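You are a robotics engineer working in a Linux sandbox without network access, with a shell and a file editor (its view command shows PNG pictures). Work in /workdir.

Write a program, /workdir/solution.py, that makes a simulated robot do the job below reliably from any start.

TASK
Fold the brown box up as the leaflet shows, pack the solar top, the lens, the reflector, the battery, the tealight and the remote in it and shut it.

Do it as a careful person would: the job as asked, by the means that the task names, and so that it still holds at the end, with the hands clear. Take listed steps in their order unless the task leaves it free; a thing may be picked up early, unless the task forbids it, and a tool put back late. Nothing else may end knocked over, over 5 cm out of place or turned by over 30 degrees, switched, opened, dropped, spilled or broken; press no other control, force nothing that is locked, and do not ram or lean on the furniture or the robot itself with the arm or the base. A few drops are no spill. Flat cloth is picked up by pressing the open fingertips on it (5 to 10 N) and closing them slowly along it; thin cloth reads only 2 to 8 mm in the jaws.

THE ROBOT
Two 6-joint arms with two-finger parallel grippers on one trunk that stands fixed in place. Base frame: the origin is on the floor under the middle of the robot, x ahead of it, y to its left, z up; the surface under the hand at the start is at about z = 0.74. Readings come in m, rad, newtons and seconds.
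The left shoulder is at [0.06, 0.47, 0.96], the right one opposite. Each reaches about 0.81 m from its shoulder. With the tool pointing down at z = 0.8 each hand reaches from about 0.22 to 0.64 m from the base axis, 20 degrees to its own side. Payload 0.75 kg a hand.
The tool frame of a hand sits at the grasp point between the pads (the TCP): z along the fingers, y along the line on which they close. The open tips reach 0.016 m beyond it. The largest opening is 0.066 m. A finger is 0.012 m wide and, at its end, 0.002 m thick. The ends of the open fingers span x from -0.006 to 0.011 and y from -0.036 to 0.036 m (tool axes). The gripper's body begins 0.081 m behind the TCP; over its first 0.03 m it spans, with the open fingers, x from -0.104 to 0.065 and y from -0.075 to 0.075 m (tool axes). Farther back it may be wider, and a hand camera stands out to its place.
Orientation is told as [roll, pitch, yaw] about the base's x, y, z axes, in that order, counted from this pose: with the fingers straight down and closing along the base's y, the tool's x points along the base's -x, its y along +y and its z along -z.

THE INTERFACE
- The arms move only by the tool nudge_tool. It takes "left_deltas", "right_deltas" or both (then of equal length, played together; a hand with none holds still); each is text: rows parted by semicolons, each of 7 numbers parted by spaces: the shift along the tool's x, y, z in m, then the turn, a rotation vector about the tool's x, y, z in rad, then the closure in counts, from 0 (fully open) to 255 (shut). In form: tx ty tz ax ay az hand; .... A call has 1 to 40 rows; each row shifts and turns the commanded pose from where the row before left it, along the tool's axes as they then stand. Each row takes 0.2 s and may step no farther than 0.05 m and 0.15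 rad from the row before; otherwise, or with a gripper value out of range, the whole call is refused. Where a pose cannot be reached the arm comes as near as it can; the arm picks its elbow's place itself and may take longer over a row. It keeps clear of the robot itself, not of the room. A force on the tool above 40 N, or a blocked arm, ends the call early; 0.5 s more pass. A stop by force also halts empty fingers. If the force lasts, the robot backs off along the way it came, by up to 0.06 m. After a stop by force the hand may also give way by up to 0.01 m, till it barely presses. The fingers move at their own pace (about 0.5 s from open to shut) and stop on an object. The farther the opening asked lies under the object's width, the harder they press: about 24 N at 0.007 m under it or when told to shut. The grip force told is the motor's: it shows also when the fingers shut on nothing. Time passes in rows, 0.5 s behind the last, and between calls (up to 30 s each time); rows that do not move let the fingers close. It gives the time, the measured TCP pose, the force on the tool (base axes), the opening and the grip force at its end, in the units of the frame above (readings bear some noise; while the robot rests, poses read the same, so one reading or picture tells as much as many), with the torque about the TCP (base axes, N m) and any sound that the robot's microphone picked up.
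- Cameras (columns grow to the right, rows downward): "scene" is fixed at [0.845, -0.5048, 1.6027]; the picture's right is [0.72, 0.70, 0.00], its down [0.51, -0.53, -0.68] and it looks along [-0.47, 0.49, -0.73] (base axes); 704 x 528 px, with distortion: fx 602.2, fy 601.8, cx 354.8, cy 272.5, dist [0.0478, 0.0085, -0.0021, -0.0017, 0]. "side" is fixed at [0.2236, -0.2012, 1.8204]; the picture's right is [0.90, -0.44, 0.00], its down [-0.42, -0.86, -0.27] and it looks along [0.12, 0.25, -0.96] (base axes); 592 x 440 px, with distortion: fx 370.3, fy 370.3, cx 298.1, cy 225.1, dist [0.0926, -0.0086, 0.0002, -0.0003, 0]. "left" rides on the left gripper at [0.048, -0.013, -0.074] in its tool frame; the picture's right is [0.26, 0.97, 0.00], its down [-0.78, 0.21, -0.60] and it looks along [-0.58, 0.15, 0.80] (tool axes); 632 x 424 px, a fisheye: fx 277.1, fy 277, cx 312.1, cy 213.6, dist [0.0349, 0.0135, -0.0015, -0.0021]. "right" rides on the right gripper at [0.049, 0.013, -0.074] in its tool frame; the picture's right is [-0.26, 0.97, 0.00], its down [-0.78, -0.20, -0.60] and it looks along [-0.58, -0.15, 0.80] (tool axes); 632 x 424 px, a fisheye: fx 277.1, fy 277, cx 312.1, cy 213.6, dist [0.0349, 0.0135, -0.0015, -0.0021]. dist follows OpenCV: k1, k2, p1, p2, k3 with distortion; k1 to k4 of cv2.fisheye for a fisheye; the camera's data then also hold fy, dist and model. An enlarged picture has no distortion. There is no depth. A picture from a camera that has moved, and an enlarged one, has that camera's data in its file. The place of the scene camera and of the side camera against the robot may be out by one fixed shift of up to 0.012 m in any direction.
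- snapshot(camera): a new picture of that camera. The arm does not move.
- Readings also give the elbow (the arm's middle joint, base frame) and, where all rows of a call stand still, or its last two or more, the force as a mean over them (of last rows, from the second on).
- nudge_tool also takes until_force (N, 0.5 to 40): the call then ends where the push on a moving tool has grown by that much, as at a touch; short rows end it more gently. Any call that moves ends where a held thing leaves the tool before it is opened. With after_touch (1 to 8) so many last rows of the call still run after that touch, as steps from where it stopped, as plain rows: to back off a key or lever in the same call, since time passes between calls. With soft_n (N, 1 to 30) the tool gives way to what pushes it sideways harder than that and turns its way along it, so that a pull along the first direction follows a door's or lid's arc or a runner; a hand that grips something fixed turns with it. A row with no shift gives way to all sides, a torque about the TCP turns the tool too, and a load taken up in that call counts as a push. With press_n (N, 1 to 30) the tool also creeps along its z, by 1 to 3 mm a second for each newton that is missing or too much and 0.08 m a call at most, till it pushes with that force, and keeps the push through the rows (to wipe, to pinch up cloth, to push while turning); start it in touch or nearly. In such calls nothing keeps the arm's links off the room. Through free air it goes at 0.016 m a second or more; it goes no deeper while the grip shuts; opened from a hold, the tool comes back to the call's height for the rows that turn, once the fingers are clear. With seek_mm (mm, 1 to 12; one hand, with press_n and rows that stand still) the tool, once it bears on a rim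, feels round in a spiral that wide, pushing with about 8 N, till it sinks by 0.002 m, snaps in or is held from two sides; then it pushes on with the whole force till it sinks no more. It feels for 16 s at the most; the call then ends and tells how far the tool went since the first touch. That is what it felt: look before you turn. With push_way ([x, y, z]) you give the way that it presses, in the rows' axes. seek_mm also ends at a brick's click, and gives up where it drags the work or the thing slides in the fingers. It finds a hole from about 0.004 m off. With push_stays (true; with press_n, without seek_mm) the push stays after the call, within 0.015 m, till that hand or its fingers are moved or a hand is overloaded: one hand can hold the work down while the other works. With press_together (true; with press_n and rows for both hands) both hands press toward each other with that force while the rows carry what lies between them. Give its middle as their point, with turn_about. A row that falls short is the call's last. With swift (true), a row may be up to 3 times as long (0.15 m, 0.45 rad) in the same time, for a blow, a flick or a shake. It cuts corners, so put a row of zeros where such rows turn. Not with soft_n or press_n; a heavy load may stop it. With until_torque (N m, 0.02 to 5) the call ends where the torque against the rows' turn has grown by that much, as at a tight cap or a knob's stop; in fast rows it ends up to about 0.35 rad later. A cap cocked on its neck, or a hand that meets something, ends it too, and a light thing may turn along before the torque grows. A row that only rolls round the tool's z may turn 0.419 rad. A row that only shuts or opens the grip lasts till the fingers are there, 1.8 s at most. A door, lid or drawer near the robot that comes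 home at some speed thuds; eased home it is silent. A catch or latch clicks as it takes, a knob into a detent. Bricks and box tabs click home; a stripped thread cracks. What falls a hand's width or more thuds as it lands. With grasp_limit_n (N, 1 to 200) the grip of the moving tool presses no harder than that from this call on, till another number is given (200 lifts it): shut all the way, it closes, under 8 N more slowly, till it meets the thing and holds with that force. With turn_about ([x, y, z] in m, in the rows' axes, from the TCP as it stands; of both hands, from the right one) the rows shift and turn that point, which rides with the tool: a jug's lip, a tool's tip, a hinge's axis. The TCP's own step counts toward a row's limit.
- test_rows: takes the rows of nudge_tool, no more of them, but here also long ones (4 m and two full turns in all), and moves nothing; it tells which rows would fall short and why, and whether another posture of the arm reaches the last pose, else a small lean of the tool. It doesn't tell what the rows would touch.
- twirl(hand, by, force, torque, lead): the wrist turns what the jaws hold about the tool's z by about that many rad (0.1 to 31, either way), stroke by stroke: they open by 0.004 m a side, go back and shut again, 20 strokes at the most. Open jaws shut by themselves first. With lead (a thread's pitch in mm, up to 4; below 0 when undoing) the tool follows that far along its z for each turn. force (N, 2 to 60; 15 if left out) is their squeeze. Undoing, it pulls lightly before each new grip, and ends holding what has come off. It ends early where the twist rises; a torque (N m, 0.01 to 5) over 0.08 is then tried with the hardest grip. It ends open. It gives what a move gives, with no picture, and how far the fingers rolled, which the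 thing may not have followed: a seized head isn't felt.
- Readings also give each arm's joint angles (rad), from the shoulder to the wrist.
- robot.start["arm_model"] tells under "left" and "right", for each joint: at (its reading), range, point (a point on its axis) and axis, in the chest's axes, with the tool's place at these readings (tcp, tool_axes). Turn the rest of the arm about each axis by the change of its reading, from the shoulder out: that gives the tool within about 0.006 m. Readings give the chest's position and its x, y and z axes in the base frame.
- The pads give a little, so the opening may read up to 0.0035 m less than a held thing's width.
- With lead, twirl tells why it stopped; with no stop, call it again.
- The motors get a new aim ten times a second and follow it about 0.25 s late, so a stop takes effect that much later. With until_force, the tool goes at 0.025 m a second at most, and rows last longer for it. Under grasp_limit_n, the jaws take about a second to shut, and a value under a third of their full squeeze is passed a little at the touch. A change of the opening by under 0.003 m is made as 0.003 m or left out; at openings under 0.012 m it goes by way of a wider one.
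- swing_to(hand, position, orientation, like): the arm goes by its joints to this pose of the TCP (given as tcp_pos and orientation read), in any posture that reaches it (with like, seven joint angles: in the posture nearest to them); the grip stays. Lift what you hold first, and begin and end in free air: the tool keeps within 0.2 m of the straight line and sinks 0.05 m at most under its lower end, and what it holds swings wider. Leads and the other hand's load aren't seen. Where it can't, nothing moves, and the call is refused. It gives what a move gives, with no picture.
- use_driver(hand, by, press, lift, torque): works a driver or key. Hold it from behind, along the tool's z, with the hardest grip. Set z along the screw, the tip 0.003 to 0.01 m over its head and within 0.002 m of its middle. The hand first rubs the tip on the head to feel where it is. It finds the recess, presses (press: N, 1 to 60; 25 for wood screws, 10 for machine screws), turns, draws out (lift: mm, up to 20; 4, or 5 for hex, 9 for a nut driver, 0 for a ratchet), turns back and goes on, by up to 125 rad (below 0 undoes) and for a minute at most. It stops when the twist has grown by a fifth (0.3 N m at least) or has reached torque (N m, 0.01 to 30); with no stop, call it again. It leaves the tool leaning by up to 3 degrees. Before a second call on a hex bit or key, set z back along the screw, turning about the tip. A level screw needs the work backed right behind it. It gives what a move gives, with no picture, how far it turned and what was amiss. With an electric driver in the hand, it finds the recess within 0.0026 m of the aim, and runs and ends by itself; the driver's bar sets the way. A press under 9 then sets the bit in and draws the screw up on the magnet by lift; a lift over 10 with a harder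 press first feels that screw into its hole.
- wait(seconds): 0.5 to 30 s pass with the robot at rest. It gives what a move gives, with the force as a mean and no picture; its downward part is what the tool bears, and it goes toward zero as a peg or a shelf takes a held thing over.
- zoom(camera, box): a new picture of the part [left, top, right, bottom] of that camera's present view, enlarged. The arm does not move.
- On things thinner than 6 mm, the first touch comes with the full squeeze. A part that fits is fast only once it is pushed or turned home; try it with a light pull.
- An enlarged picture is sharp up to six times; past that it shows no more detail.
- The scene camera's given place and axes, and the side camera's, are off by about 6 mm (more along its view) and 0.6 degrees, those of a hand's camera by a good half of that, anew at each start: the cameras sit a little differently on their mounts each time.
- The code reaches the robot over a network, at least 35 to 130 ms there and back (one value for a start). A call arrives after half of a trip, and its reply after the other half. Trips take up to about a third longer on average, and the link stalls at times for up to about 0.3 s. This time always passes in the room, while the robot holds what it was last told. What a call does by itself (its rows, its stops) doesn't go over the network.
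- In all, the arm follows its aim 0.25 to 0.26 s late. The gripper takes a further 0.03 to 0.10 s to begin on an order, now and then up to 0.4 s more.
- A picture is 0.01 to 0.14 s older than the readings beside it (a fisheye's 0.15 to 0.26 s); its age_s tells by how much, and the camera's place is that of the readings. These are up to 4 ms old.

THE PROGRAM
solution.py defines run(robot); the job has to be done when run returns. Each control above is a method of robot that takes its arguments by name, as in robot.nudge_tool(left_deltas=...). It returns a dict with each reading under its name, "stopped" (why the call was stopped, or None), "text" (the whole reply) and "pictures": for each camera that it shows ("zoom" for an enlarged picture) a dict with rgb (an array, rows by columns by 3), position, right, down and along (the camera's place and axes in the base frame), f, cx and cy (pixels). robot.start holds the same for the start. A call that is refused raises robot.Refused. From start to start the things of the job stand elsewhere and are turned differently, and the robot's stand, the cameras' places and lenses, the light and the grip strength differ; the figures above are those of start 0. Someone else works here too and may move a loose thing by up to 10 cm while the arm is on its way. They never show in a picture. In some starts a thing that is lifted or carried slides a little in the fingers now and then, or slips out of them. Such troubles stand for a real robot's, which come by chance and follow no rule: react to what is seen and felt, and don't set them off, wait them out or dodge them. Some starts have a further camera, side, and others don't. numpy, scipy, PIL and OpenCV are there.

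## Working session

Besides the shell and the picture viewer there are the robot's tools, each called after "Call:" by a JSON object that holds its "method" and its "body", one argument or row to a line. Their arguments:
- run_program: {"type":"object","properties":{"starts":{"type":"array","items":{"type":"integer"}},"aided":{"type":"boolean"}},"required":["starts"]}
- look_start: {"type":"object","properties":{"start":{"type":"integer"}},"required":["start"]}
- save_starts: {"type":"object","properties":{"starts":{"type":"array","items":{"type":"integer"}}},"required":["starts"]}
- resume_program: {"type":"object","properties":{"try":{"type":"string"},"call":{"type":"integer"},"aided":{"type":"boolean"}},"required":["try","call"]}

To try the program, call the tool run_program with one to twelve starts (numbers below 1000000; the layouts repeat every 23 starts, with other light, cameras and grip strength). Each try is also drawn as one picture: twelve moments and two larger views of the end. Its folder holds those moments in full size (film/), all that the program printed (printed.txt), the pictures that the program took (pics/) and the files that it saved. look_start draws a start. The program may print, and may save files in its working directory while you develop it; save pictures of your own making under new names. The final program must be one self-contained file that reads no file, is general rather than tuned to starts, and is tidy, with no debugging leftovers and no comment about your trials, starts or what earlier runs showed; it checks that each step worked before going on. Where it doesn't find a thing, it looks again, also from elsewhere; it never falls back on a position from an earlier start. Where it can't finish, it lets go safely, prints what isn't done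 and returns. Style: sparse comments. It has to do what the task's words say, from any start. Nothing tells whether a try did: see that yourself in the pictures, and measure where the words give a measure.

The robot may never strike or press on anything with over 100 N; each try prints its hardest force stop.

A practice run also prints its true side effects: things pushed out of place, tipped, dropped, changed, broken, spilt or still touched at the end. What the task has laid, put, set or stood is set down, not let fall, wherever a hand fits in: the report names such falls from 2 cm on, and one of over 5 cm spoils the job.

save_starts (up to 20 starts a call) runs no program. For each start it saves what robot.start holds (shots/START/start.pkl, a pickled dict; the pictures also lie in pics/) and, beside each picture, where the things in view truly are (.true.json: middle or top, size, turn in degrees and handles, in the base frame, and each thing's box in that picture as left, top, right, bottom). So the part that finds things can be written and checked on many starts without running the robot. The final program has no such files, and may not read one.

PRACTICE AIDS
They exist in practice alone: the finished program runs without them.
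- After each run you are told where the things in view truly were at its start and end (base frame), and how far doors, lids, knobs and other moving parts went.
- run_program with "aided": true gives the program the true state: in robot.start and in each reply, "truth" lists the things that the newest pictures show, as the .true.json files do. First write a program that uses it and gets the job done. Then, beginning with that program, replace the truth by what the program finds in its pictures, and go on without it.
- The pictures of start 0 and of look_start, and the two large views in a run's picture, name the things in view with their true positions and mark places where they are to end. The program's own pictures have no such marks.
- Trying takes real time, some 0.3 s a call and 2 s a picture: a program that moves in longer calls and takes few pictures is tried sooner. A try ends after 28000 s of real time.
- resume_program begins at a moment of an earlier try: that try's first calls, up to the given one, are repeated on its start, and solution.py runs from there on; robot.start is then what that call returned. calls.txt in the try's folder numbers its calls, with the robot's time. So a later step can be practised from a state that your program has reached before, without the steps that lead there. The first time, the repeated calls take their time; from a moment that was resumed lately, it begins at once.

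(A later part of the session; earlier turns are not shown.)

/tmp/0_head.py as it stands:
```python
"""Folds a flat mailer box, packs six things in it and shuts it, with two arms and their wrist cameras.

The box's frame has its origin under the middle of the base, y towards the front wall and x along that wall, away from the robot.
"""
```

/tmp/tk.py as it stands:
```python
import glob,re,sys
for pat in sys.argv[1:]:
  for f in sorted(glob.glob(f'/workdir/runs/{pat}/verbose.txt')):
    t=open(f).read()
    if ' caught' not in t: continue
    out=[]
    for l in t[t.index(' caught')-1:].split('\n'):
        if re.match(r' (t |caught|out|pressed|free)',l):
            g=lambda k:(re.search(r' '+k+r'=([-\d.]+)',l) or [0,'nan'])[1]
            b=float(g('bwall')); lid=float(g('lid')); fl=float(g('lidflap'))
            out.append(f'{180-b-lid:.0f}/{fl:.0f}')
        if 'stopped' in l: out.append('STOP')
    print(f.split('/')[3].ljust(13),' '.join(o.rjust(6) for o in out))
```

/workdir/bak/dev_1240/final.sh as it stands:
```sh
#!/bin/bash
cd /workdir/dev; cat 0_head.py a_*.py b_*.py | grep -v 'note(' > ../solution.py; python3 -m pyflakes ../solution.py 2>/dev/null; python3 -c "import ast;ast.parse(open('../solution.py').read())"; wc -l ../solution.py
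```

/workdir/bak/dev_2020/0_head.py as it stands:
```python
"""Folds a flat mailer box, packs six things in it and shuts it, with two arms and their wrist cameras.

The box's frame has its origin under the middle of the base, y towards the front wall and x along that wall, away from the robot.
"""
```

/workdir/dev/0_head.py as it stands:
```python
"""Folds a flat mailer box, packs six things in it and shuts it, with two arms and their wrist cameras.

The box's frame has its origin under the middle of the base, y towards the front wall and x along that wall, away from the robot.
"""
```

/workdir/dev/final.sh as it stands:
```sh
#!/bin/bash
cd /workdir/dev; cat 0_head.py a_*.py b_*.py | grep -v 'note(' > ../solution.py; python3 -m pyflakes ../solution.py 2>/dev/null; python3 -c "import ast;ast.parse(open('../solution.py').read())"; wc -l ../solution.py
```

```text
truly, at the start (base frame, m): brown box middle [0.449, -0.04, 0.741], turned -160.0 degrees; solar top middle [0.374, 0.242, 0.75], turned 1.0 degrees; brown box inside top [0.449, -0.041, 0.743], turned -160.0 degrees; lens middle [0.371, 0.324, 0.751], turned 13.0 degrees; reflector middle [0.459, 0.262, 0.752], turned -3.0 degrees; battery middle [0.444, 0.36, 0.748], turned -7.0 degrees; tealight middle [0.564, 0.19, 0.753], turned -6.0 degrees; remote middle [0.562, 0.337, 0.748], turned -11.0 degrees; brown box right front ear middle [0.284, 0.041, 0.741], turned to -0.0 degrees (shut 90.0, open 0.0); brown box right side middle [0.329, -0.083, 0.741], turned to 0.0 degrees (shut 90.0, open 0.0); brown box front wall middle [0.403, 0.085, 0.741], turned to -0.0 degrees (shut 90.0, open 0.0); brown box wall top middle [0.394, 0.112, 0.741], turned to -0.0 degrees (shut 90.0, open 0.0); brown box inner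 wall middle [0.384, 0.138, 0.741], turned to 0.0 degrees (shut 90.0, open 0.0); brown box right back ear middle [0.375, -0.207, 0.741], turned to 0.0 degrees (shut 90.0, open 0.0); brown box left front ear middle [0.523, 0.128, 0.741], turned to -0.0 degrees (shut 90.0, open 0.0); brown box back wall middle [0.494, -0.164, 0.741], turned to -0.0 degrees (shut 90.0, open 0.0)
truly, at the end (base frame, m): brown box middle [0.396, 0.195, 0.741], turned 180.0 degrees; solar top middle [0.438, 0.134, 0.753], turned -29.0 degrees; brown box inside top [0.396, 0.194, 0.743], turned 180.0 degrees; lens middle [0.357, 0.137, 0.754], turned -17.0 degrees; reflector middle [0.437, 0.189, 0.755], turned -33.0 degrees; battery middle [0.357, 0.195, 0.751], turned -89.0 degrees; tealight middle [0.356, 0.249, 0.756], turned -36.0 degrees; remote middle [0.437, 0.25, 0.751], turned -90.0 degrees; brown box right front ear middle [0.324, 0.299, 0.767], turned to 89.6 degrees (shut 90.0, open 0.0); brown box right side middle [0.294, 0.196, 0.767], turned to 90.0 degrees (shut 90.0, open 0.0); brown box right lid wing middle [0.301, 0.192, 0.771], turned to 95.7 degrees (shut 90.0, open 0.0); brown box wall top middle [0.396, 0.299, 0.793], turned to 89.2 degrees (shut 90.0, open 0.0); brown box lid flap middle [0.396, 0.291, 0.769], turned to 86.8 degrees (shut 90.0, open 0.0); brown box inner wall middle [0.396, 0.295, 0.768], turned to 90.0 degrees (shut 90.0, open 0.0); brown box lid middle [0.396, 0.188, 0.792], turned to 92.9 degrees (shut 90.0, open 0.0); brown box front wall middle [0.396, 0.302, 0.767], turned to 89.4 degrees (shut 90.0, open 0.0)
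truly, parts that move: brown box right front ear turns from 90 (shut) to 0 (open) degrees: -0 at the start, -70.8 to 156 on the way, 89.6 at the end; brown box right side turns from 90 (shut) to 0 (open) degrees: 0 at the start, -0.1 to 158.6 on the way, 90 at the end; brown box front wall turns from 90 (shut) to 0 (open) degrees: -0 at the start, -0.1 to 90.6 on the way, 89.4 at the end; brown box wall top turns from 90 (shut) to 0 (open) degrees: -0 at the start, -0 to 98.2 on the way, 89.2 at the end; brown box inner wall turns from 90 (shut) to 0 (open) degrees: 0 at the start, 0 to 110.4 on the way, 90 at the end; brown box right back ear turns from 90 (shut) to 0 (open) degrees: 0 at the start, -70.7 to 156.8 on the way, 89.5 at the end; brown box left front ear turns from 90 (shut) to 0 (open) degrees: -0 at the start, -27.9 to 153.2 on the way, 89.6 at the end; brown box back wall turns from 90 (shut) to 0 (open) degrees: -0 at the start, -3.1 to 90.5 on the way, 87.6 at the end
DONE

start 150: the program ran to its end; ended at 1769 s after 805 calls; force stops 0; side effects: none; picture: runs/092_start150/film.png
truly, at the start (base frame, m): brown box middle [0.426, -0.06, 0.741], turned -170.0 degrees; solar top middle [0.374, 0.211, 0.75], turned 6.0 degrees; brown box inside top [0.426, -0.061, 0.743], turned -170.0 degrees; lens middle [0.293, 0.24, 0.751], turned 7.0 degrees; reflector middle [0.479, 0.223, 0.752], turned -28.0 degrees; battery middle [0.452, 0.295, 0.748], turned 18.0 degrees; tealight middle [0.547, 0.243, 0.753], turned -6.0 degrees; remote middle [0.644, 0.225, 0.748], turned 11.0 degrees; brown box right side middle [0.301, -0.082, 0.741], turned to 0.0 degrees (shut 90.0, open 0.0); brown box right front ear middle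 [0.277, 0.048, 0.741], turned to -0.0 degrees (shut 90.0, open 0.0); brown box front wall middle [0.402, 0.071, 0.741], turned to -0.0 degrees (shut 90.0, open 0.0); brown box inner wall middle [0.392, 0.127, 0.741], turned to 0.0 degrees (shut 90.0, open 0.0); brown box wall top middle [0.397, 0.099, 0.741], turned to -0.0 degrees (shut 90.0, open 0.0); brown box right back ear middle [0.325, -0.212, 0.741], turned to 0.0 degrees (shut 90.0, open 0.0); brown box back wall middle [0.45, -0.19, 0.741], turned to -0.0 degrees (shut 90.0, open 0.0); brown box left front ear middle [0.527, 0.094, 0.741], turned to -0.0 degrees (shut 90.0, open 0.0)
truly, at the end (base frame, m): brown box middle [0.407, 0.193, 0.741], turned 178.0 degrees; solar top middle [0.445, 0.13, 0.753], turned -10.0 degrees; brown box inside top [0.407, 0.191, 0.743], turned 178.0 degrees; lens middle [0.367, 0.134, 0.754], turned -11.0 degrees; reflector middle [0.447, 0.185, 0.755], turned -44.0 degrees; battery middle [0.367, 0.196, 0.751], turned 87.0 degrees; tealight middle [0.37, 0.248, 0.756], turned -52.0 degrees; remote middle [0.449, 0.249, 0.751], turned -92.0 degrees; brown box right front ear middle [0.338, 0.299, 0.767], turned to 89.6 degrees (shut 90.0, open 0.0); brown box right side middle [0.306, 0.196, 0.767], turned to 90.2 degrees (shut 90.0, open 0.0); brown box right lid wing middle [0.312, 0.192, 0.772], turned to 94.9 degrees (shut 90.0, open 0.0); brown box wall top middle [0.411, 0.296, 0.793], turned to 89.3 degrees (shut 90.0, open 0.0); brown box lid flap middle [0.41, 0.288, 0.77], turned to 86.9 degrees (shut 90.0, open 0.0); brown box inner wall middle [0.41, 0.293, 0.768], turned to 89.9 degrees (shut 90.0, open 0.0); brown box lid middle [0.407, 0.186, 0.792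], turned to 92.8 degrees (shut 90.0, open 0.0); brown box front wall middle [0.411, 0.3, 0.767], turned to 89.4 degrees (shut 90.0, open 0.0)
truly, parts that move: brown box right side turns from 90 (shut) to 0 (open) degrees: 0 at the start, 0 to 157.2 on the way, 90.2 at the end; brown box right front ear turns from 90 (shut) to 0 (open) degrees: -0 at the start, -66.5 to 157.6 on the way, 89.6 at the end; brown box front wall turns from 90 (shut) to 0 (open) degrees: -0 at the start, -0.1 to 90.6 on the way, 89.4 at the end; brown box inner wall turns from 90 (shut) to 0 (open) degrees: 0 at the start, 0 to 109.7 on the way, 89.9 at the end; brown box wall top turns from 90 (shut) to 0 (open) degrees: -0 at the start, -0 to 98.3 on the way, 89.3 at the end; brown box right back ear turns from 90 (shut) to 0 (open) degrees: 0 at the start, -66.5 to 157.7 on the way, 89.5 at the end; brown box back wall turns from 90 (shut) to 0 (open) degrees: -0 at the start, -3.1 to 90.5 on the way, 87.6 at the end; brown box left front ear turns from 90 (shut) to 0 (open) degrees: -0 at the start, -68.9 to 159.9 on the way, 89.6 at the end
DONE

start 151: the program ran to its end; ended at 1796 s after 851 calls; force stops 2, the hardest at 40 N; side effects: none; picture: runs/092_start151/film.png
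truly, at the start (base frame, m): brown box middle [0.434, -0.043, 0.741], turned -156.0 degrees; solar top middle [0.34, 0.212, 0.75], turned 16.0 degrees; brown box inside top [0.434, -0.044, 0.743], turned -156.0 degrees; lens middle [0.308, 0.296, 0.751], turned -15.0 degrees; reflector middle [0.447, 0.241, 0.752], turned 12.0 degrees; battery middle [0.435, 0.347, 0.748], turned 5.0 degrees; tealight middle [0.541, 0.195, 0.753], turned 31.0 degrees; remote middle [0.514, 0.377, 0.748], turned -11.0 degrees; brown box right front ear middle [0.264, 0.027, 0.741], turned to -0.0 degrees (shut 90.0, open 0.0); brown box right side middle [0.317, -0.094, 0.741], turned to 0.0 degrees (shut 90.0, open 0.0); brown box front wall middle [0.38, 0.078, 0.741], turned to -0.0 degrees (shut 90.0, open 0.0); brown box wall top middle [0.368, 0.105, 0.741], turned to -0.0 degrees (shut 90.0, open 0.0); brown box inner wall middle [0.357, 0.13, 0.741], turned to 0.0 degrees (shut 90.0, open 0.0); brown box left front ear middle [0.496, 0.13, 0.741], turned to -0.0 degrees (shut 90.0, open 0.0); brown box right back ear middle [0.371, -0.215, 0.741], turned to 0.0 degrees (shut 90.0, open 0.0); brown box back wall middle [0.487, -0.164, 0.741], turned to -0.0 degrees (shut 90.0, open 0.0)
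truly, at the end (base frame, m): brown box middle [0.406, 0.204, 0.741], turned 179.0 degrees; solar top middle [0.445, 0.142, 0.753], turned 0.0 degrees; brown box inside top [0.406, 0.202, 0.743], turned 179.0 degrees; lens middle [0.367, 0.144, 0.754], turned -31.0 degrees; reflector middle [0.448, 0.198, 0.755], turned -34.0 degrees; battery middle [0.37, 0.204, 0.751], turned -91.0 degrees; tealight middle [0.369, 0.259, 0.756], turned -1.0 degrees; remote middle [0.448, 0.258, 0.751], turned -92.0 degrees; brown box right front ear middle [0.336, 0.309, 0.767], turned to 89.6 degrees (shut 90.0, open 0.0); brown box right side middle [0.305, 0.206, 0.767], turned to 90.0 degrees (shut 90.0, open 0.0); brown box right lid wing middle [0.311, 0.202, 0.772], turned to 95.1 degrees (shut 90.0, open 0.0); brown box wall top middle [0.408, 0.307, 0.793], turned to 88.3 degrees (shut 90.0, open 0.0); brown box lid flap middle [0.408, 0.299, 0.77], turned to 87.0 degrees (shut 90.0, open 0.0); brown box lid middle [0.406, 0.197, 0.792], turned to 92.8 degrees (shut 90.0, open 0.0); brown box inner wall middle [0.408, 0.303, 0.768], turned to 90.9 degrees (shut 90.0, open 0.0); brown box front wall middle [0.408, 0.31, 0.767], turned to 89.4 degrees (shut 90.0, open 0.0)
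truly, parts that move: brown box right front ear turns from 90 (shut) to 0 (open) degrees: -0 at the start, -61.9 to 155.3 on the way, 89.6 at the end; brown box right side turns from 90 (shut) to 0 (open) degrees: 0 at the start, -0.1 to 155.8 on the way, 90 at the end; brown box front wall turns from 90 (shut) to 0 (open) degrees: -0 at the start, -0.1 to 90.6 on the way, 89.4 at the end; brown box wall top turns from 90 (shut) to 0 (open) degrees: -0 at the start, -0 to 98.3 on the way, 88.3 at the end; brown box inner wall turns from 90 (shut) to 0 (open) degrees: 0 at the start, 0 to 110.5 on the way, 90.9 at the end; brown box left front ear turns from 90 (shut) to 0 (open) degrees: -0 at the start, -57.1 to 159.2 on the way, 89.6 at the end; brown box right back ear turns from 90 (shut) to 0 (open) degrees: 0 at the start, -61.8 to 155.2 on the way, 89.5 at the end; brown box back wall turns from 90 (shut) to 0 (open) degrees: -0 at the start, -3.2 to 90.5 on the way, 87.6 at the end
DONE

start 152: the program ran to its end; ended at 1726 s after 812 calls; force stops 1, the hardest at 40 N; side effects: none; picture: runs/092_start152/film.png
truly, at the start (base frame, m): brown box middle [0.416, -0.064, 0.741], turned 174.0 degrees; solar top middle [0.357, 0.218, 0.75], turned -3.0 degrees; brown box inside top [0.415, -0.065, 0.743], turned 174.0 degrees; lens middle [0.341, 0.322, 0.751], turned -23.0 degrees; reflector middle [0.449, 0.211, 0.752], turned -23.0 degrees; battery middle [0.442, 0.337, 0.748], turned 18.0 degrees; tealight middle [0.519, 0.215, 0.753], turned 7.0 degrees; remote middle [0.642, 0.23, 0.748], turned -4.0 degrees; brown box right side middle [0.289, -0.049, 0.741], turned to 0.0 degrees (shut 90.0, open 0.0); brown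 box right front ear middle [0.304, 0.082, 0.741], turned to -0.0 degrees (shut 90.0, open 0.0); brown box right back ear middle [0.275, -0.18, 0.741], turned to 0.0 degrees (shut 90.0, open 0.0); stock carton middle [0.485, 0.645, 0.765], turned -91.0 degrees; brown box front wall middle [0.43, 0.068, 0.741], turned to -0.0 degrees (shut 90.0, open 0.0); brown box wall top middle [0.434, 0.096, 0.741], turned to -0.0 degrees (shut 90.0, open 0.0); brown box back wall middle [0.401, -0.195, 0.741], turned to -0.0 degrees (shut 90.0, open 0.0); brown box inner wall middle [0.437, 0.125, 0.741], turned to 0.0 degrees (shut 90.0, open 0.0)
truly, at the end (base frame, m): brown box middle [0.413, 0.2, 0.741], turned 180.0 degrees; solar top middle [0.454, 0.137, 0.753], turned -18.0 degrees; brown box inside top [0.413, 0.198, 0.743], turned 180.0 degrees; lens middle [0.371, 0.135, 0.754], turned -55.0 degrees; reflector middle [0.45, 0.19, 0.755], turned -69.0 degrees; battery middle [0.372, 0.197, 0.751], turned 90.0 degrees; tealight middle [0.372, 0.253, 0.756], turned -39.0 degrees; remote middle [0.452, 0.25, 0.751], turned -91.0 degrees; brown box right front ear middle [0.341, 0.304, 0.767], turned to 89.6 degrees (shut 90.0, open 0.0); brown box right side middle [0.311, 0.201, 0.767], turned to 89.9 degrees (shut 90.0, open 0.0); brown box right lid wing middle [0.317, 0.197, 0.772], turned to 93.8 degrees (shut 90.0, open 0.0); brown box wall top middle [0.414, 0.304, 0.793], turned to 87.2 degrees (shut 90.0, open 0.0); brown box lid flap middle [0.414, 0.295, 0.771], turned to 87.2 degrees (shut 90.0, open 0.0); brown box inner wall middle [0.414, 0.3, 0.768], turned to 92.0 degrees (shut 90.0, open 0.0); brown box lid middle [0.413, 0.193, 0.792], turned to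 92.5 degrees (shut 90.0, open 0.0); brown box front wall middle [0.414, 0.307, 0.767], turned to 89.4 degrees (shut 90.0, open 0.0)
truly, parts that move: brown box right side turns from 90 (shut) to 0 (open) degrees: 0 at the start, 0 to 153.8 on the way, 89.9 at the end; brown box right front ear turns from 90 (shut) to 0 (open) degrees: -0 at the start, -55 to 155 on the way, 89.6 at the end; brown box right back ear turns from 90 (shut) to 0 (open) degrees: 0 at the start, -54.9 to 152.7 on the way, 89.5 at the end; brown box front wall turns from 90 (shut) to 0 (open) degrees: -0 at the start, -0.1 to 90.5 on the way, 89.4 at the end; brown box wall top turns from 90 (shut) to 0 (open) degrees: -0 at the start, -0 to 98.3 on the way, 87.2 at the end; brown box back wall turns from 90 (shut) to 0 (open) degrees: -0 at the start, -3.2 to 90.5 on the way, 87.6 at the end; brown box inner wall turns from 90 (shut) to 0 (open) degrees: 0 at the start, 0 to 111.5 on the way, 92 at the end; brown box lid flap turns from 90 (shut) to 0 (open) degrees: 0 at the start, 0 to 104.4 on the way, 87.2 at the end
DONE

start 153: the program ran to its end; ended at 1741 s after 805 calls; force stops 0; side effects: none; picture: runs/092_start153/film.png
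truly, at the start (base frame, m): brown box middle [0.478, 0.006, 0.741], turned 165.0 degrees; solar top middle [0.34, 0.224, 0.75], turned -26.0 degrees; brown box inside top [0.478, 0.004, 0.743], turned 165.0 degrees; lens middle [0.344, 0.304, 0.751], turned 9.0 degrees; reflector middle [0.421, 0.277, 0.752], turned 16.0 degrees; battery middle [0.445, 0.345, 0.748], turned 6.0 degrees; tealight middle [0.522, 0.266, 0.753], turned -15.0 degrees; remote middle [0.535, 0.35, 0.748], turned 33.0 degrees; brown box right side middle [0.355, 0.04, 0.741], turned to 0.0 degrees (shut 90.0, open 0.0); brown box right back ear middle [0.321, -0.087, 0.741], turned to 0.0 degrees (shut 90.0, open 0.0); brown box right front ear middle [0.391, 0.167, 0.741], turned to -0.0 degrees (shut 90.0, open 0.0); brown box back wall middle [0.443, -0.122, 0.741], turned to -0.0 degrees (shut 90.0, open 0.0); brown box right lid wing middle [0.295, -0.216, 0.741], turned to 0.0 degrees (shut 90.0, open 0.0); brown box front wall middle [0.513, 0.133, 0.741], turned to -0.0 degrees (shut 90.0, open 0.0); brown box wall top middle [0.521, 0.161, 0.741], turned to -0.0 degrees (shut 90.0, open 0.0); brown box lid middle [0.409, -0.244, 0.741], turned to 0.0 degrees (shut 90.0, open 0.0)
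truly, at the end (base frame, m): brown box middle [0.415, 0.194, 0.741], turned 176.0 degrees; solar top middle [0.446, 0.127, 0.753], turned -44.0 degrees; brown box inside top [0.415, 0.192, 0.743], turned 176.0 degrees; lens middle [0.371, 0.131, 0.754], turned -24.0 degrees; reflector middle [0.453, 0.178, 0.755], turned -2.0 degrees; battery middle [0.373, 0.193, 0.751], turned -95.0 degrees; tealight middle [0.381, 0.249, 0.756], turned -63.0 degrees; remote middle [0.457, 0.242, 0.751], turned -96.0 degrees; brown box right side middle [0.314, 0.2, 0.767], turned to 89.7 degrees (shut 90.0, open 0.0); brown box right lid wing middle [0.32, 0.196, 0.772], turned to 94.8 degrees (shut 90.0, open 0.0); brown box right front ear middle [0.35, 0.302, 0.767], turned to 89.6 degrees (shut 90.0, open 0.0); brown box wall top middle [0.422, 0.297, 0.793], turned to 87.3 degrees (shut 90.0, open 0.0); brown box lid flap middle [0.421, 0.289, 0.771], turned to 87.1 degrees (shut 90.0, open 0.0); brown box lid middle [0.415, 0.187, 0.792], turned to 92.6 degrees (shut 90.0, open 0.0); brown box inner wall middle [0.422, 0.293, 0.768], turned to 91.9 degrees (shut 90.0, open 0.0); brown box front wall middle [0.422, 0.3, 0.767], turned to 89.4 degrees (shut 90.0, open 0.0)
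truly, parts that move: brown box right side turns from 90 (shut) to 0 (open) degrees: 0 at the start, -0.1 to 150.5 on the way, 89.7 at the end; brown box right back ear turns from 90 (shut) to 0 (open) degrees: 0 at the start, -43.5 to 152.4 on the way, 89.4 at the end; brown box right front ear turns from 90 (shut) to 0 (open) degrees: -0 at the start, -43.6 to 154.5 on the way, 89.6 at the end; brown box back wall turns from 90 (shut) to 0 (open) degrees: -0 at the start, -3.1 to 90.5 on the way, 87.6 at the end; brown box right lid wing turns from 90 (shut) to 0 (open) degrees: 0 at the start, 0 to 171.4 on the way, 94.8 at the end; brown box front wall turns from 90 (shut) to 0 (open) degrees: -0 at the start, -0.1 to 90.5 on the way, 89.4 at the end; brown box wall top turns from 90 (shut) to 0 (open) degrees: -0 at the start, -0 to 98.2 on the way, 87.3 at the end; brown box lid turns from 90 (shut) to 0 (open) degrees: 0 at the start, -5.5 to 92.6 on the way, 92.6 at the end
DONE

start 154: the program ran to its end; ended at 1802 s after 834 calls; force stops 0; side effects: none; picture: runs/092_start154/film.png
truly, at the start (base frame, m): brown box middle [0.466, -0.024, 0.741], turned 172.0 degrees; solar top middle [0.293, 0.24, 0.75], turned -34.0 degrees; brown box inside top [0.466, -0.025, 0.743], turned 172.0 degrees; lens middle [0.26, 0.328, 0.751], turned -10.0 degrees; reflector middle [0.415, 0.322, 0.752], turned -10.0 degrees; battery middle [0.406, 0.404, 0.748], turned 17.0 degrees; tealight middle [0.53, 0.291, 0.753], turned 41.0 degrees; remote middle [0.521, 0.371, 0.748], turned -7.0 degrees; brown box right side middle [0.34, -0.006, 0.741], turned to 0.0 degrees (shut 90.0, open 0.0); brown box right front ear middle [0.359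, 0.125, 0.741], turned to -0.0 degrees (shut 90.0, open 0.0); brown box right back ear middle [0.322, -0.136, 0.741], turned to 0.0 degrees (shut 90.0, open 0.0); brown box front wall middle [0.485, 0.107, 0.741], turned to -0.0 degrees (shut 90.0, open 0.0); brown box wall top middle [0.489, 0.136, 0.741], turned to -0.0 degrees (shut 90.0, open 0.0); brown box back wall middle [0.448, -0.155, 0.741], turned to -0.0 degrees (shut 90.0, open 0.0); brown box inner wall middle [0.493, 0.164, 0.741], turned to 0.0 degrees (shut 90.0, open 0.0); brown box right lid wing middle [0.313, -0.267, 0.741], turned to 0.0 degrees (shut 90.0, open 0.0)
truly, at the end (base frame, m): brown box middle [0.406, 0.199, 0.741], turned 180.0 degrees; solar top middle [0.445, 0.137, 0.753], turned -70.0 degrees; brown box inside top [0.406, 0.197, 0.743], turned 180.0 degrees; lens middle [0.367, 0.138, 0.754], turned -56.0 degrees; reflector middle [0.444, 0.19, 0.755], turned -43.0 degrees; battery middle [0.368, 0.198, 0.751], turned -90.0 degrees; tealight middle [0.368, 0.251, 0.756], turned -5.0 degrees; remote middle [0.447, 0.253, 0.751], turned -90.0 degrees; brown box right front ear middle [0.335, 0.303, 0.767], turned to 89.6 degrees (shut 90.0, open 0.0); brown box right side middle [0.305, 0.2, 0.767], turned to 90.4 degrees (shut 90.0, open 0.0); brown box right lid wing middle [0.311, 0.196, 0.772], turned to 96.5 degrees (shut 90.0, open 0.0); brown box wall top middle [0.407, 0.302, 0.793], turned to 88.8 degrees (shut 90.0, open 0.0); brown box lid flap middle [0.407, 0.294, 0.772], turned to 87.3 degrees (shut 90.0, open 0.0); brown box inner wall middle [0.407, 0.299, 0.768], turned to 90.4 degrees (shut 90.0, open 0.0); brown box front wall middle [0.407, 0.306, 0.767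], turned to 89.4 degrees (shut 90.0, open 0.0); brown box lid middle [0.406, 0.192, 0.793], turned to 92.4 degrees (shut 90.0, open 0.0)
truly, parts that move: brown box right side turns from 90 (shut) to 0 (open) degrees: 0 at the start, -0.1 to 158.6 on the way, 90.4 at the end; brown box right front ear turns from 90 (shut) to 0 (open) degrees: -0 at the start, -71.1 to 158 on the way, 89.6 at the end; brown box right back ear turns from 90 (shut) to 0 (open) degrees: 0 at the start, -71.1 to 156.1 on the way, 89.5 at the end; brown box front wall turns from 90 (shut) to 0 (open) degrees: -0 at the start, -0.1 to 90.6 on the way, 89.4 at the end; brown box wall top turns from 90 (shut) to 0 (open) degrees: -0 at the start, -0 to 98.6 on the way, 88.8 at the end; brown box back wall turns from 90 (shut) to 0 (open) degrees: -0 at the start, -3.1 to 90.5 on the way, 87.6 at the end; brown box inner wall turns from 90 (shut) to 0 (open) degrees: 0 at the start, 0 to 110 on the way, 90.4 at the end; brown box right lid wing turns from 90 (shut) to 0 (open) degrees: 0 at the start, 0 to 172 on the way, 96.5 at the end
DONE

start 155: the program ran to its end; ended at 1860 s after 879 calls; force stops 0; side effects: none; picture: runs/092_start155/film.png
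truly, at the start (base frame, m): brown box middle [0.39, -0.06, 0.741], turned -154.0 degrees; solar top middle [0.317, 0.252, 0.75], turned -1.0 degrees; brown box inside top [0.391, -0.062, 0.743], turned -154.0 degrees; lens middle [0.291, 0.403, 0.751], turned -30.0 degrees; reflector middle [0.481, 0.204, 0.752], turned -30.0 degrees; battery middle [0.4, 0.375, 0.748], turned -4.0 degrees; tealight middle [0.468, 0.363, 0.753], turned -13.0 degrees; remote middle [0.555, 0.349, 0.748], turned -1.0 degrees; brown box front wall middle [0.332, 0.059, 0.741], turned to -0.0 degrees (shut 90.0, open 0.0); brown box wall top middle [0.319, 0.084, 0.741], turned to -0.0 degrees (shut 90.0, open 0.0); brown box right front ear middle [0.218, 0.003, 0.741], turned to -0.0 degrees (shut 90.0, open 0.0); brown box inner wall middle [0.307, 0.11, 0.741], turned to 0.0 degrees (shut 90.0, open 0.0); brown box right side middle [0.276, -0.116, 0.741], turned to 0.0 degrees (shut 90.0, open 0.0); brown box left front ear middle [0.446, 0.114, 0.741], turned to -0.0 degrees (shut 90.0, open 0.0); brown box left side middle [0.504, -0.005, 0.741], turned to 0.0 degrees (shut 90.0, open 0.0); brown box back wall middle [0.448, -0.179, 0.741], turned to -0.0 degrees (shut 90.0, open 0.0)
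truly, at the end (base frame, m): brown box middle [0.402, 0.187, 0.741], turned 178.0 degrees; solar top middle [0.439, 0.128, 0.753], turned -5.0 degrees; brown box inside top [0.402, 0.185, 0.743], turned 178.0 degrees; lens middle [0.359, 0.13, 0.754], turned -170.0 degrees; reflector middle [0.441, 0.181, 0.755], turned -46.0 degrees; battery middle [0.364, 0.189, 0.751], turned -93.0 degrees; tealight middle [0.363, 0.244, 0.756], turned -60.0 degrees; remote middle [0.442, 0.24, 0.751], turned -93.0 degrees; brown box right side middle [0.301, 0.191, 0.767], turned to 90.0 degrees (shut 90.0, open 0.0); brown box right front ear middle [0.334, 0.293, 0.767], turned to 89.6 degrees (shut 90.0, open 0.0); brown box right lid wing middle [0.308, 0.187, 0.771], turned to 99.1 degrees (shut 90.0, open 0.0); brown box wall top middle [0.406, 0.291, 0.793], turned to 90.5 degrees (shut 90.0, open 0.0); brown box lid middle [0.402, 0.18, 0.791], turned to 93.4 degrees (shut 90.0, open 0.0); brown box lid flap middle [0.406, 0.282, 0.768], turned to 86.4 degrees (shut 90.0, open 0.0); brown box inner wall middle [0.406, 0.287, 0.767], turned to 88.7 degrees (shut 90.0, open 0.0); brown box front wall middle [0.407, 0.294, 0.767], turned to 89.4 degrees (shut 90.0, open 0.0)
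truly, parts that move: brown box front wall turns from 90 (shut) to 0 (open) degrees: -0 at the start, -0.1 to 90.6 on the way, 89.4 at the end; brown box wall top turns from 90 (shut) to 0 (open) degrees: -0 at the start, -0 to 98.4 on the way, 90.5 at the end; brown box right front ear turns from 90 (shut) to 0 (open) degrees: -0 at the start, -50.1 to 157.1 on the way, 89.6 at the end; brown box inner wall turns from 90 (shut) to 0 (open) degrees: 0 at the start, 0 to 110.4 on the way, 88.7 at the end; brown box right side turns from 90 (shut) to 0 (open) degrees: 0 at the start, 0 to 152.2 on the way, 90 at the end; brown box left front ear turns from 90 (shut) to 0 (open) degrees: -0 at the start, -51.4 to 157.9 on the way, 89.6 at the end; brown box left side turns from 90 (shut) to 0 (open) degrees: 0 at the start, 0 to 152.8 on the way, 90.1 at the end; brown box back wall turns from 90 (shut) to 0 (open) degrees: -0 at the start, -3.1 to 90.5 on the way, 87.6 at the end
DONE

start 156: the program ran to its end; ended at 1780 s after 821 calls; force stops 1, the hardest at 40 N; side effects: none; picture: runs/092_start156/film.png
truly, at the start (base frame, m): brown box middle [0.394, -0.047, 0.741], turned -164.0 degrees; solar top middle [0.32, 0.232, 0.75], turned 19.0 degrees; brown box inside top [0.394, -0.048, 0.743], turned -164.0 degrees; lens middle [0.349, 0.335, 0.751], turned 10.0 degrees; reflector middle [0.436, 0.27, 0.752], turned -8.0 degrees; battery middle [0.455, 0.358, 0.748], turned -16.0 degrees; tealight middle [0.568, 0.214, 0.753], turned 12.0 degrees; remote middle [0.509, 0.286, 0.748], turned -9.0 degrees; brown box right side middle [0.272, -0.082, 0.741], turned to 0.0 degrees (shut 90.0, open 0.0); brown box right front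 ear middle [0.235, 0.045, 0.741], turned to -0.0 degrees (shut 90.0, open 0.0); brown box front wall middle [0.357, 0.081, 0.741], turned to -0.0 degrees (shut 90.0, open 0.0); brown box wall top middle [0.349, 0.108, 0.741], turned to -0.0 degrees (shut 90.0, open 0.0); brown box inner wall middle [0.341, 0.136, 0.741], turned to 0.0 degrees (shut 90.0, open 0.0); brown box right back ear middle [0.309, -0.208, 0.741], turned to 0.0 degrees (shut 90.0, open 0.0); brown box back wall middle [0.431, -0.174, 0.741], turned to -0.0 degrees (shut 90.0, open 0.0); brown box left side middle [0.516, -0.011, 0.741], turned to 0.0 degrees (shut 90.0, open 0.0)
truly, at the end (base frame, m): brown box middle [0.399, 0.193, 0.741], turned 178.0 degrees; solar top middle [0.439, 0.135, 0.753], turned 32.0 degrees; brown box inside top [0.399, 0.191, 0.743], turned 178.0 degrees; lens middle [0.356, 0.136, 0.754], turned -38.0 degrees; reflector middle [0.436, 0.185, 0.755], turned -25.0 degrees; battery middle [0.36, 0.199, 0.751], turned -93.0 degrees; tealight middle [0.361, 0.25, 0.756], turned -19.0 degrees; remote middle [0.44, 0.249, 0.751], turned -93.0 degrees; brown box right side middle [0.297, 0.196, 0.767], turned to 89.4 degrees (shut 90.0, open 0.0); brown box right front ear middle [0.33, 0.298, 0.767], turned to 89.6 degrees (shut 90.0, open 0.0); brown box right lid wing middle [0.305, 0.192, 0.771], turned to 98.1 degrees (shut 90.0, open 0.0); brown box wall top middle [0.402, 0.296, 0.793], turned to 88.8 degrees (shut 90.0, open 0.0); brown box lid flap middle [0.402, 0.288, 0.769], turned to 86.7 degrees (shut 90.0, open 0.0); brown box lid middle [0.399, 0.186, 0.791], turned to 93.1 degrees (shut 90.0, open 0.0); brown box inner wall middle [0.402, 0.292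, 0.768], turned to 90.4 degrees (shut 90.0, open 0.0); brown box front wall middle [0.402, 0.299, 0.767], turned to 89.4 degrees (shut 90.0, open 0.0)
truly, parts that move: brown box right side turns from 90 (shut) to 0 (open) degrees: 0 at the start, -0.1 to 149 on the way, 89.4 at the end; brown box right front ear turns from 90 (shut) to 0 (open) degrees: -0 at the start, -37.4 to 153.9 on the way, 89.6 at the end; brown box front wall turns from 90 (shut) to 0 (open) degrees: -0 at the start, -0.1 to 90.5 on the way, 89.4 at the end; brown box wall top turns from 90 (shut) to 0 (open) degrees: -0 at the start, -0 to 98.3 on the way, 88.8 at the end; brown box inner wall turns from 90 (shut) to 0 (open) degrees: 0 at the start, 0 to 110.2 on the way, 90.4 at the end; brown box right back ear turns from 90 (shut) to 0 (open) degrees: 0 at the start, -37.4 to 152 on the way, 89.5 at the end; brown box back wall turns from 90 (shut) to 0 (open) degrees: -0 at the start, -3.2 to 90.5 on the way, 87.6 at the end; brown box left side turns from 90 (shut) to 0 (open) degrees: 0 at the start, 0 to 158 on the way, 90.2 at the end
DONE

start 157: the program ran to its end; ended at 1838 s after 876 calls; force stops 1, the hardest at 40 N; side effects: none; picture: runs/092_start157/film.png
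truly, at the start (base frame, m): brown box middle [0.385, -0.004, 0.741], turned 150.0 degrees; solar top middle [0.267, 0.247, 0.75], turned 6.0 degrees; brown box inside top [0.384, -0.006, 0.743], turned 150.0 degrees; lens middle [0.28, 0.361, 0.751], turned 3.0 degrees; reflector middle [0.354, 0.29, 0.752], turned 27.0 degrees; battery middle [0.398, 0.394, 0.748], turned -16.0 degrees; tealight middle [0.509, 0.231, 0.753], turned 15.0 degrees; remote middle [0.483, 0.357, 0.748], turned 11.0 degrees; brown box right side middle [0.275, 0.06, 0.741], turned to 0.0 degrees (shut 90.0, open 0.0); brown box right back ear middle [0.209, -0.055, 0.741], turned to 0.0 degrees (shut 90.0, open 0.0); brown box back wall middle [0.319, -0.119, 0.741], turned to -0.0 degrees (shut 90.0, open 0.0); brown box right front ear middle [0.341, 0.174, 0.741], turned to -0.0 degrees (shut 90.0, open 0.0); brown box front wall middle [0.451, 0.11, 0.741], turned to -0.0 degrees (shut 90.0, open 0.0); brown box left side middle [0.495, -0.068, 0.741], turned to 0.0 degrees (shut 90.0, open 0.0); brown box right lid wing middle [0.152, -0.173, 0.741], turned to 0.0 degrees (shut 90.0, open 0.0); brown box left back ear middle [0.429, -0.182, 0.741], turned to 0.0 degrees (shut 90.0, open 0.0)
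truly, at the end (base frame, m): brown box middle [0.412, 0.2, 0.741], turned 179.0 degrees; solar top middle [0.45, 0.141, 0.753], turned 35.0 degrees; brown box inside top [0.412, 0.198, 0.743], turned 179.0 degrees; lens middle [0.37, 0.135, 0.754], turned -74.0 degrees; reflector middle [0.451, 0.192, 0.755], turned 11.0 degrees; battery middle [0.373, 0.197, 0.751], turned -91.0 degrees; tealight middle [0.37, 0.252, 0.756], turned -32.0 degrees; remote middle [0.454, 0.257, 0.751], turned -90.0 degrees; brown box right lid wing middle [0.316, 0.198, 0.773], turned to 92.5 degrees (shut 90.0, open 0.0); brown box right side middle [0.31, 0.201, 0.767], turned to 89.2 degrees (shut 90.0, open 0.0); brown box right front ear middle [0.341, 0.304, 0.767], turned to 89.6 degrees (shut 90.0, open 0.0); brown box wall top middle [0.414, 0.303, 0.793], turned to 88.2 degrees (shut 90.0, open 0.0); brown box lid flap middle [0.413, 0.295, 0.772], turned to 87.4 degrees (shut 90.0, open 0.0); brown box lid middle [0.412, 0.193, 0.793], turned to 92.2 degrees (shut 90.0, open 0.0); brown box inner wall middle [0.414, 0.3, 0.768], turned to 91.0 degrees (shut 90.0, open 0.0); brown box front wall middle [0.414, 0.307, 0.767], turned to 89.4 degrees (shut 90.0, open 0.0)
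truly, parts that move: brown box right side turns from 90 (shut) to 0 (open) degrees: 0 at the start, -0.1 to 147.8 on the way, 89.2 at the end; brown box right back ear turns from 90 (shut) to 0 (open) degrees: 0 at the start, -32.5 to 152.5 on the way, 89.5 at the end; brown box back wall turns from 90 (shut) to 0 (open) degrees: -0 at the start, -3.1 to 90.5 on the way, 87.5 at the end; brown box right front ear turns from 90 (shut) to 0 (open) degrees: -0 at the start, -32.6 to 152.9 on the way, 89.6 at the end; brown box front wall turns from 90 (shut) to 0 (open) degrees: -0 at the start, -0.1 to 90.5 on the way, 89.4 at the end; brown box left side turns from 90 (shut) to 0 (open) degrees: 0 at the start, 0 to 148.4 on the way, 89.2 at the end; brown box right lid wing turns from 90 (shut) to 0 (open) degrees: 0 at the start, 0 to 170.8 on the way, 92.5 at the end; brown box left back ear turns from 90 (shut) to 0 (open) degrees: 0 at the start, -35 to 145.8 on the way, 89.4 at the end
DONE
```

```bash
cd /workdir/dev; ./final.sh; python3 /tmp/tk.py '092*'; cd ../runs; for r in 092*; do echo $r $(grep -E '^## .* [1-9] call' $r/verbose.txt | sed 's/## //;s/ call.*/;/') $(grep -c '^stopped' $r/verbose.txt) $(grep '^ t 9' $r/verbose.txt | grep -o '^ t 9 [0-9]* \[[^]]*\]'); done
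```

```text
1568 ../solution.py
092_start146   29/60  28/60  27/69  27/83  28/98 26/108 22/109 17/109 14/104 13/104 10/102 nan/91   0/87 -1/nan
092_start147   31/61  29/61  28/70  28/82  28/96 26/104 23/106 18/106 15/103 14/103  9/100 nan/91 nan/87 -0/nan
092_start148   30/56  28/61  27/66  28/84  28/97 27/102 22/105 17/106 14/102 14/102 10/101   8/91   0/88 -0/nan
092_start149   30/60  29/61  27/69  27/81  27/93 26/105 22/107 17/107 14/106 13/106  9/106 nan/91 nan/87 -0/nan
092_start150   30/57  28/57  27/65  28/84  28/94 27/102 23/106 17/107 15/105 14/104 10/102 nan/91 nan/87 -0/nan
092_start151   30/59  28/59  27/68  28/84  27/94 26/101 22/105 17/104 14/101 13/101  9/100 nan/91 nan/87 -0/nan
092_start152   31/58  29/59  28/68  28/83  28/92 27/101 23/104 18/104 15/103 13/103 10/103 nan/91 nan/88 -0/nan
092_start153   30/57  28/60  28/67  27/79  27/89  26/98 23/100 18/100  14/99  13/97   9/92 nan/91 nan/88 -0/nan
092_start154   30/57  28/60  28/67  28/80  28/95 26/105 23/106 17/105 14/102 14/102  10/99 nan/91   1/88  0/nan
092_start155   29/60  28/60  27/70  27/86 26/103 26/109 22/113 17/113 14/112 13/112  9/107 nan/91 nan/87 -1/nan
092_start156   30/57  28/57  27/67  27/84  27/95 26/100 22/104 17/104 15/105 13/105  9/105 nan/91 nan/87 -1/nan
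092_start157   30/57  29/61  27/66  27/81  27/93 26/102 22/103 17/103 14/102 13/102   9/98 nan/91   1/88  0/nan
092_start146 moving the box 1; 1 t 9 109 [-0.4 1.3]
092_start147 moving the box 1; 1 t 9 109 [ 1.3 -0.8]
092_start148 moving the box 1; folding the flap in 1; 3 t 9 109 [1. 0.1]
092_start149 moving the box 1; 1 t 9 109 [ 0.2 -1. ]
092_start150 0 t 9 109 [0.4 0.3]
092_start151 moving the box 1; lens 1; folding the flap in 1; 3 t 9 109 [ 0.7 -0.6]
092_start152 1 t 9 109 [-1.2 0.7]
092_start153 moving the box 1; 1 t 9 109 [ 0.5 -0.5]
092_start154 moving the box 1; solar top 1; 1 t 9 109 [0.1 0. ]
092_start155 moving the box 1; folding the front wall 1; 1 t 9 109 [-0.5 1.2]
092_start156 moving the box 1; lens 1; folding the flap in 1; 2 t 9 109 [ 1. -1.3]
092_start157 moving the box 1; moving the box 1; moving the box 1; folding the near side up 1; 2 t 9 109 [0.5 0.4]
```

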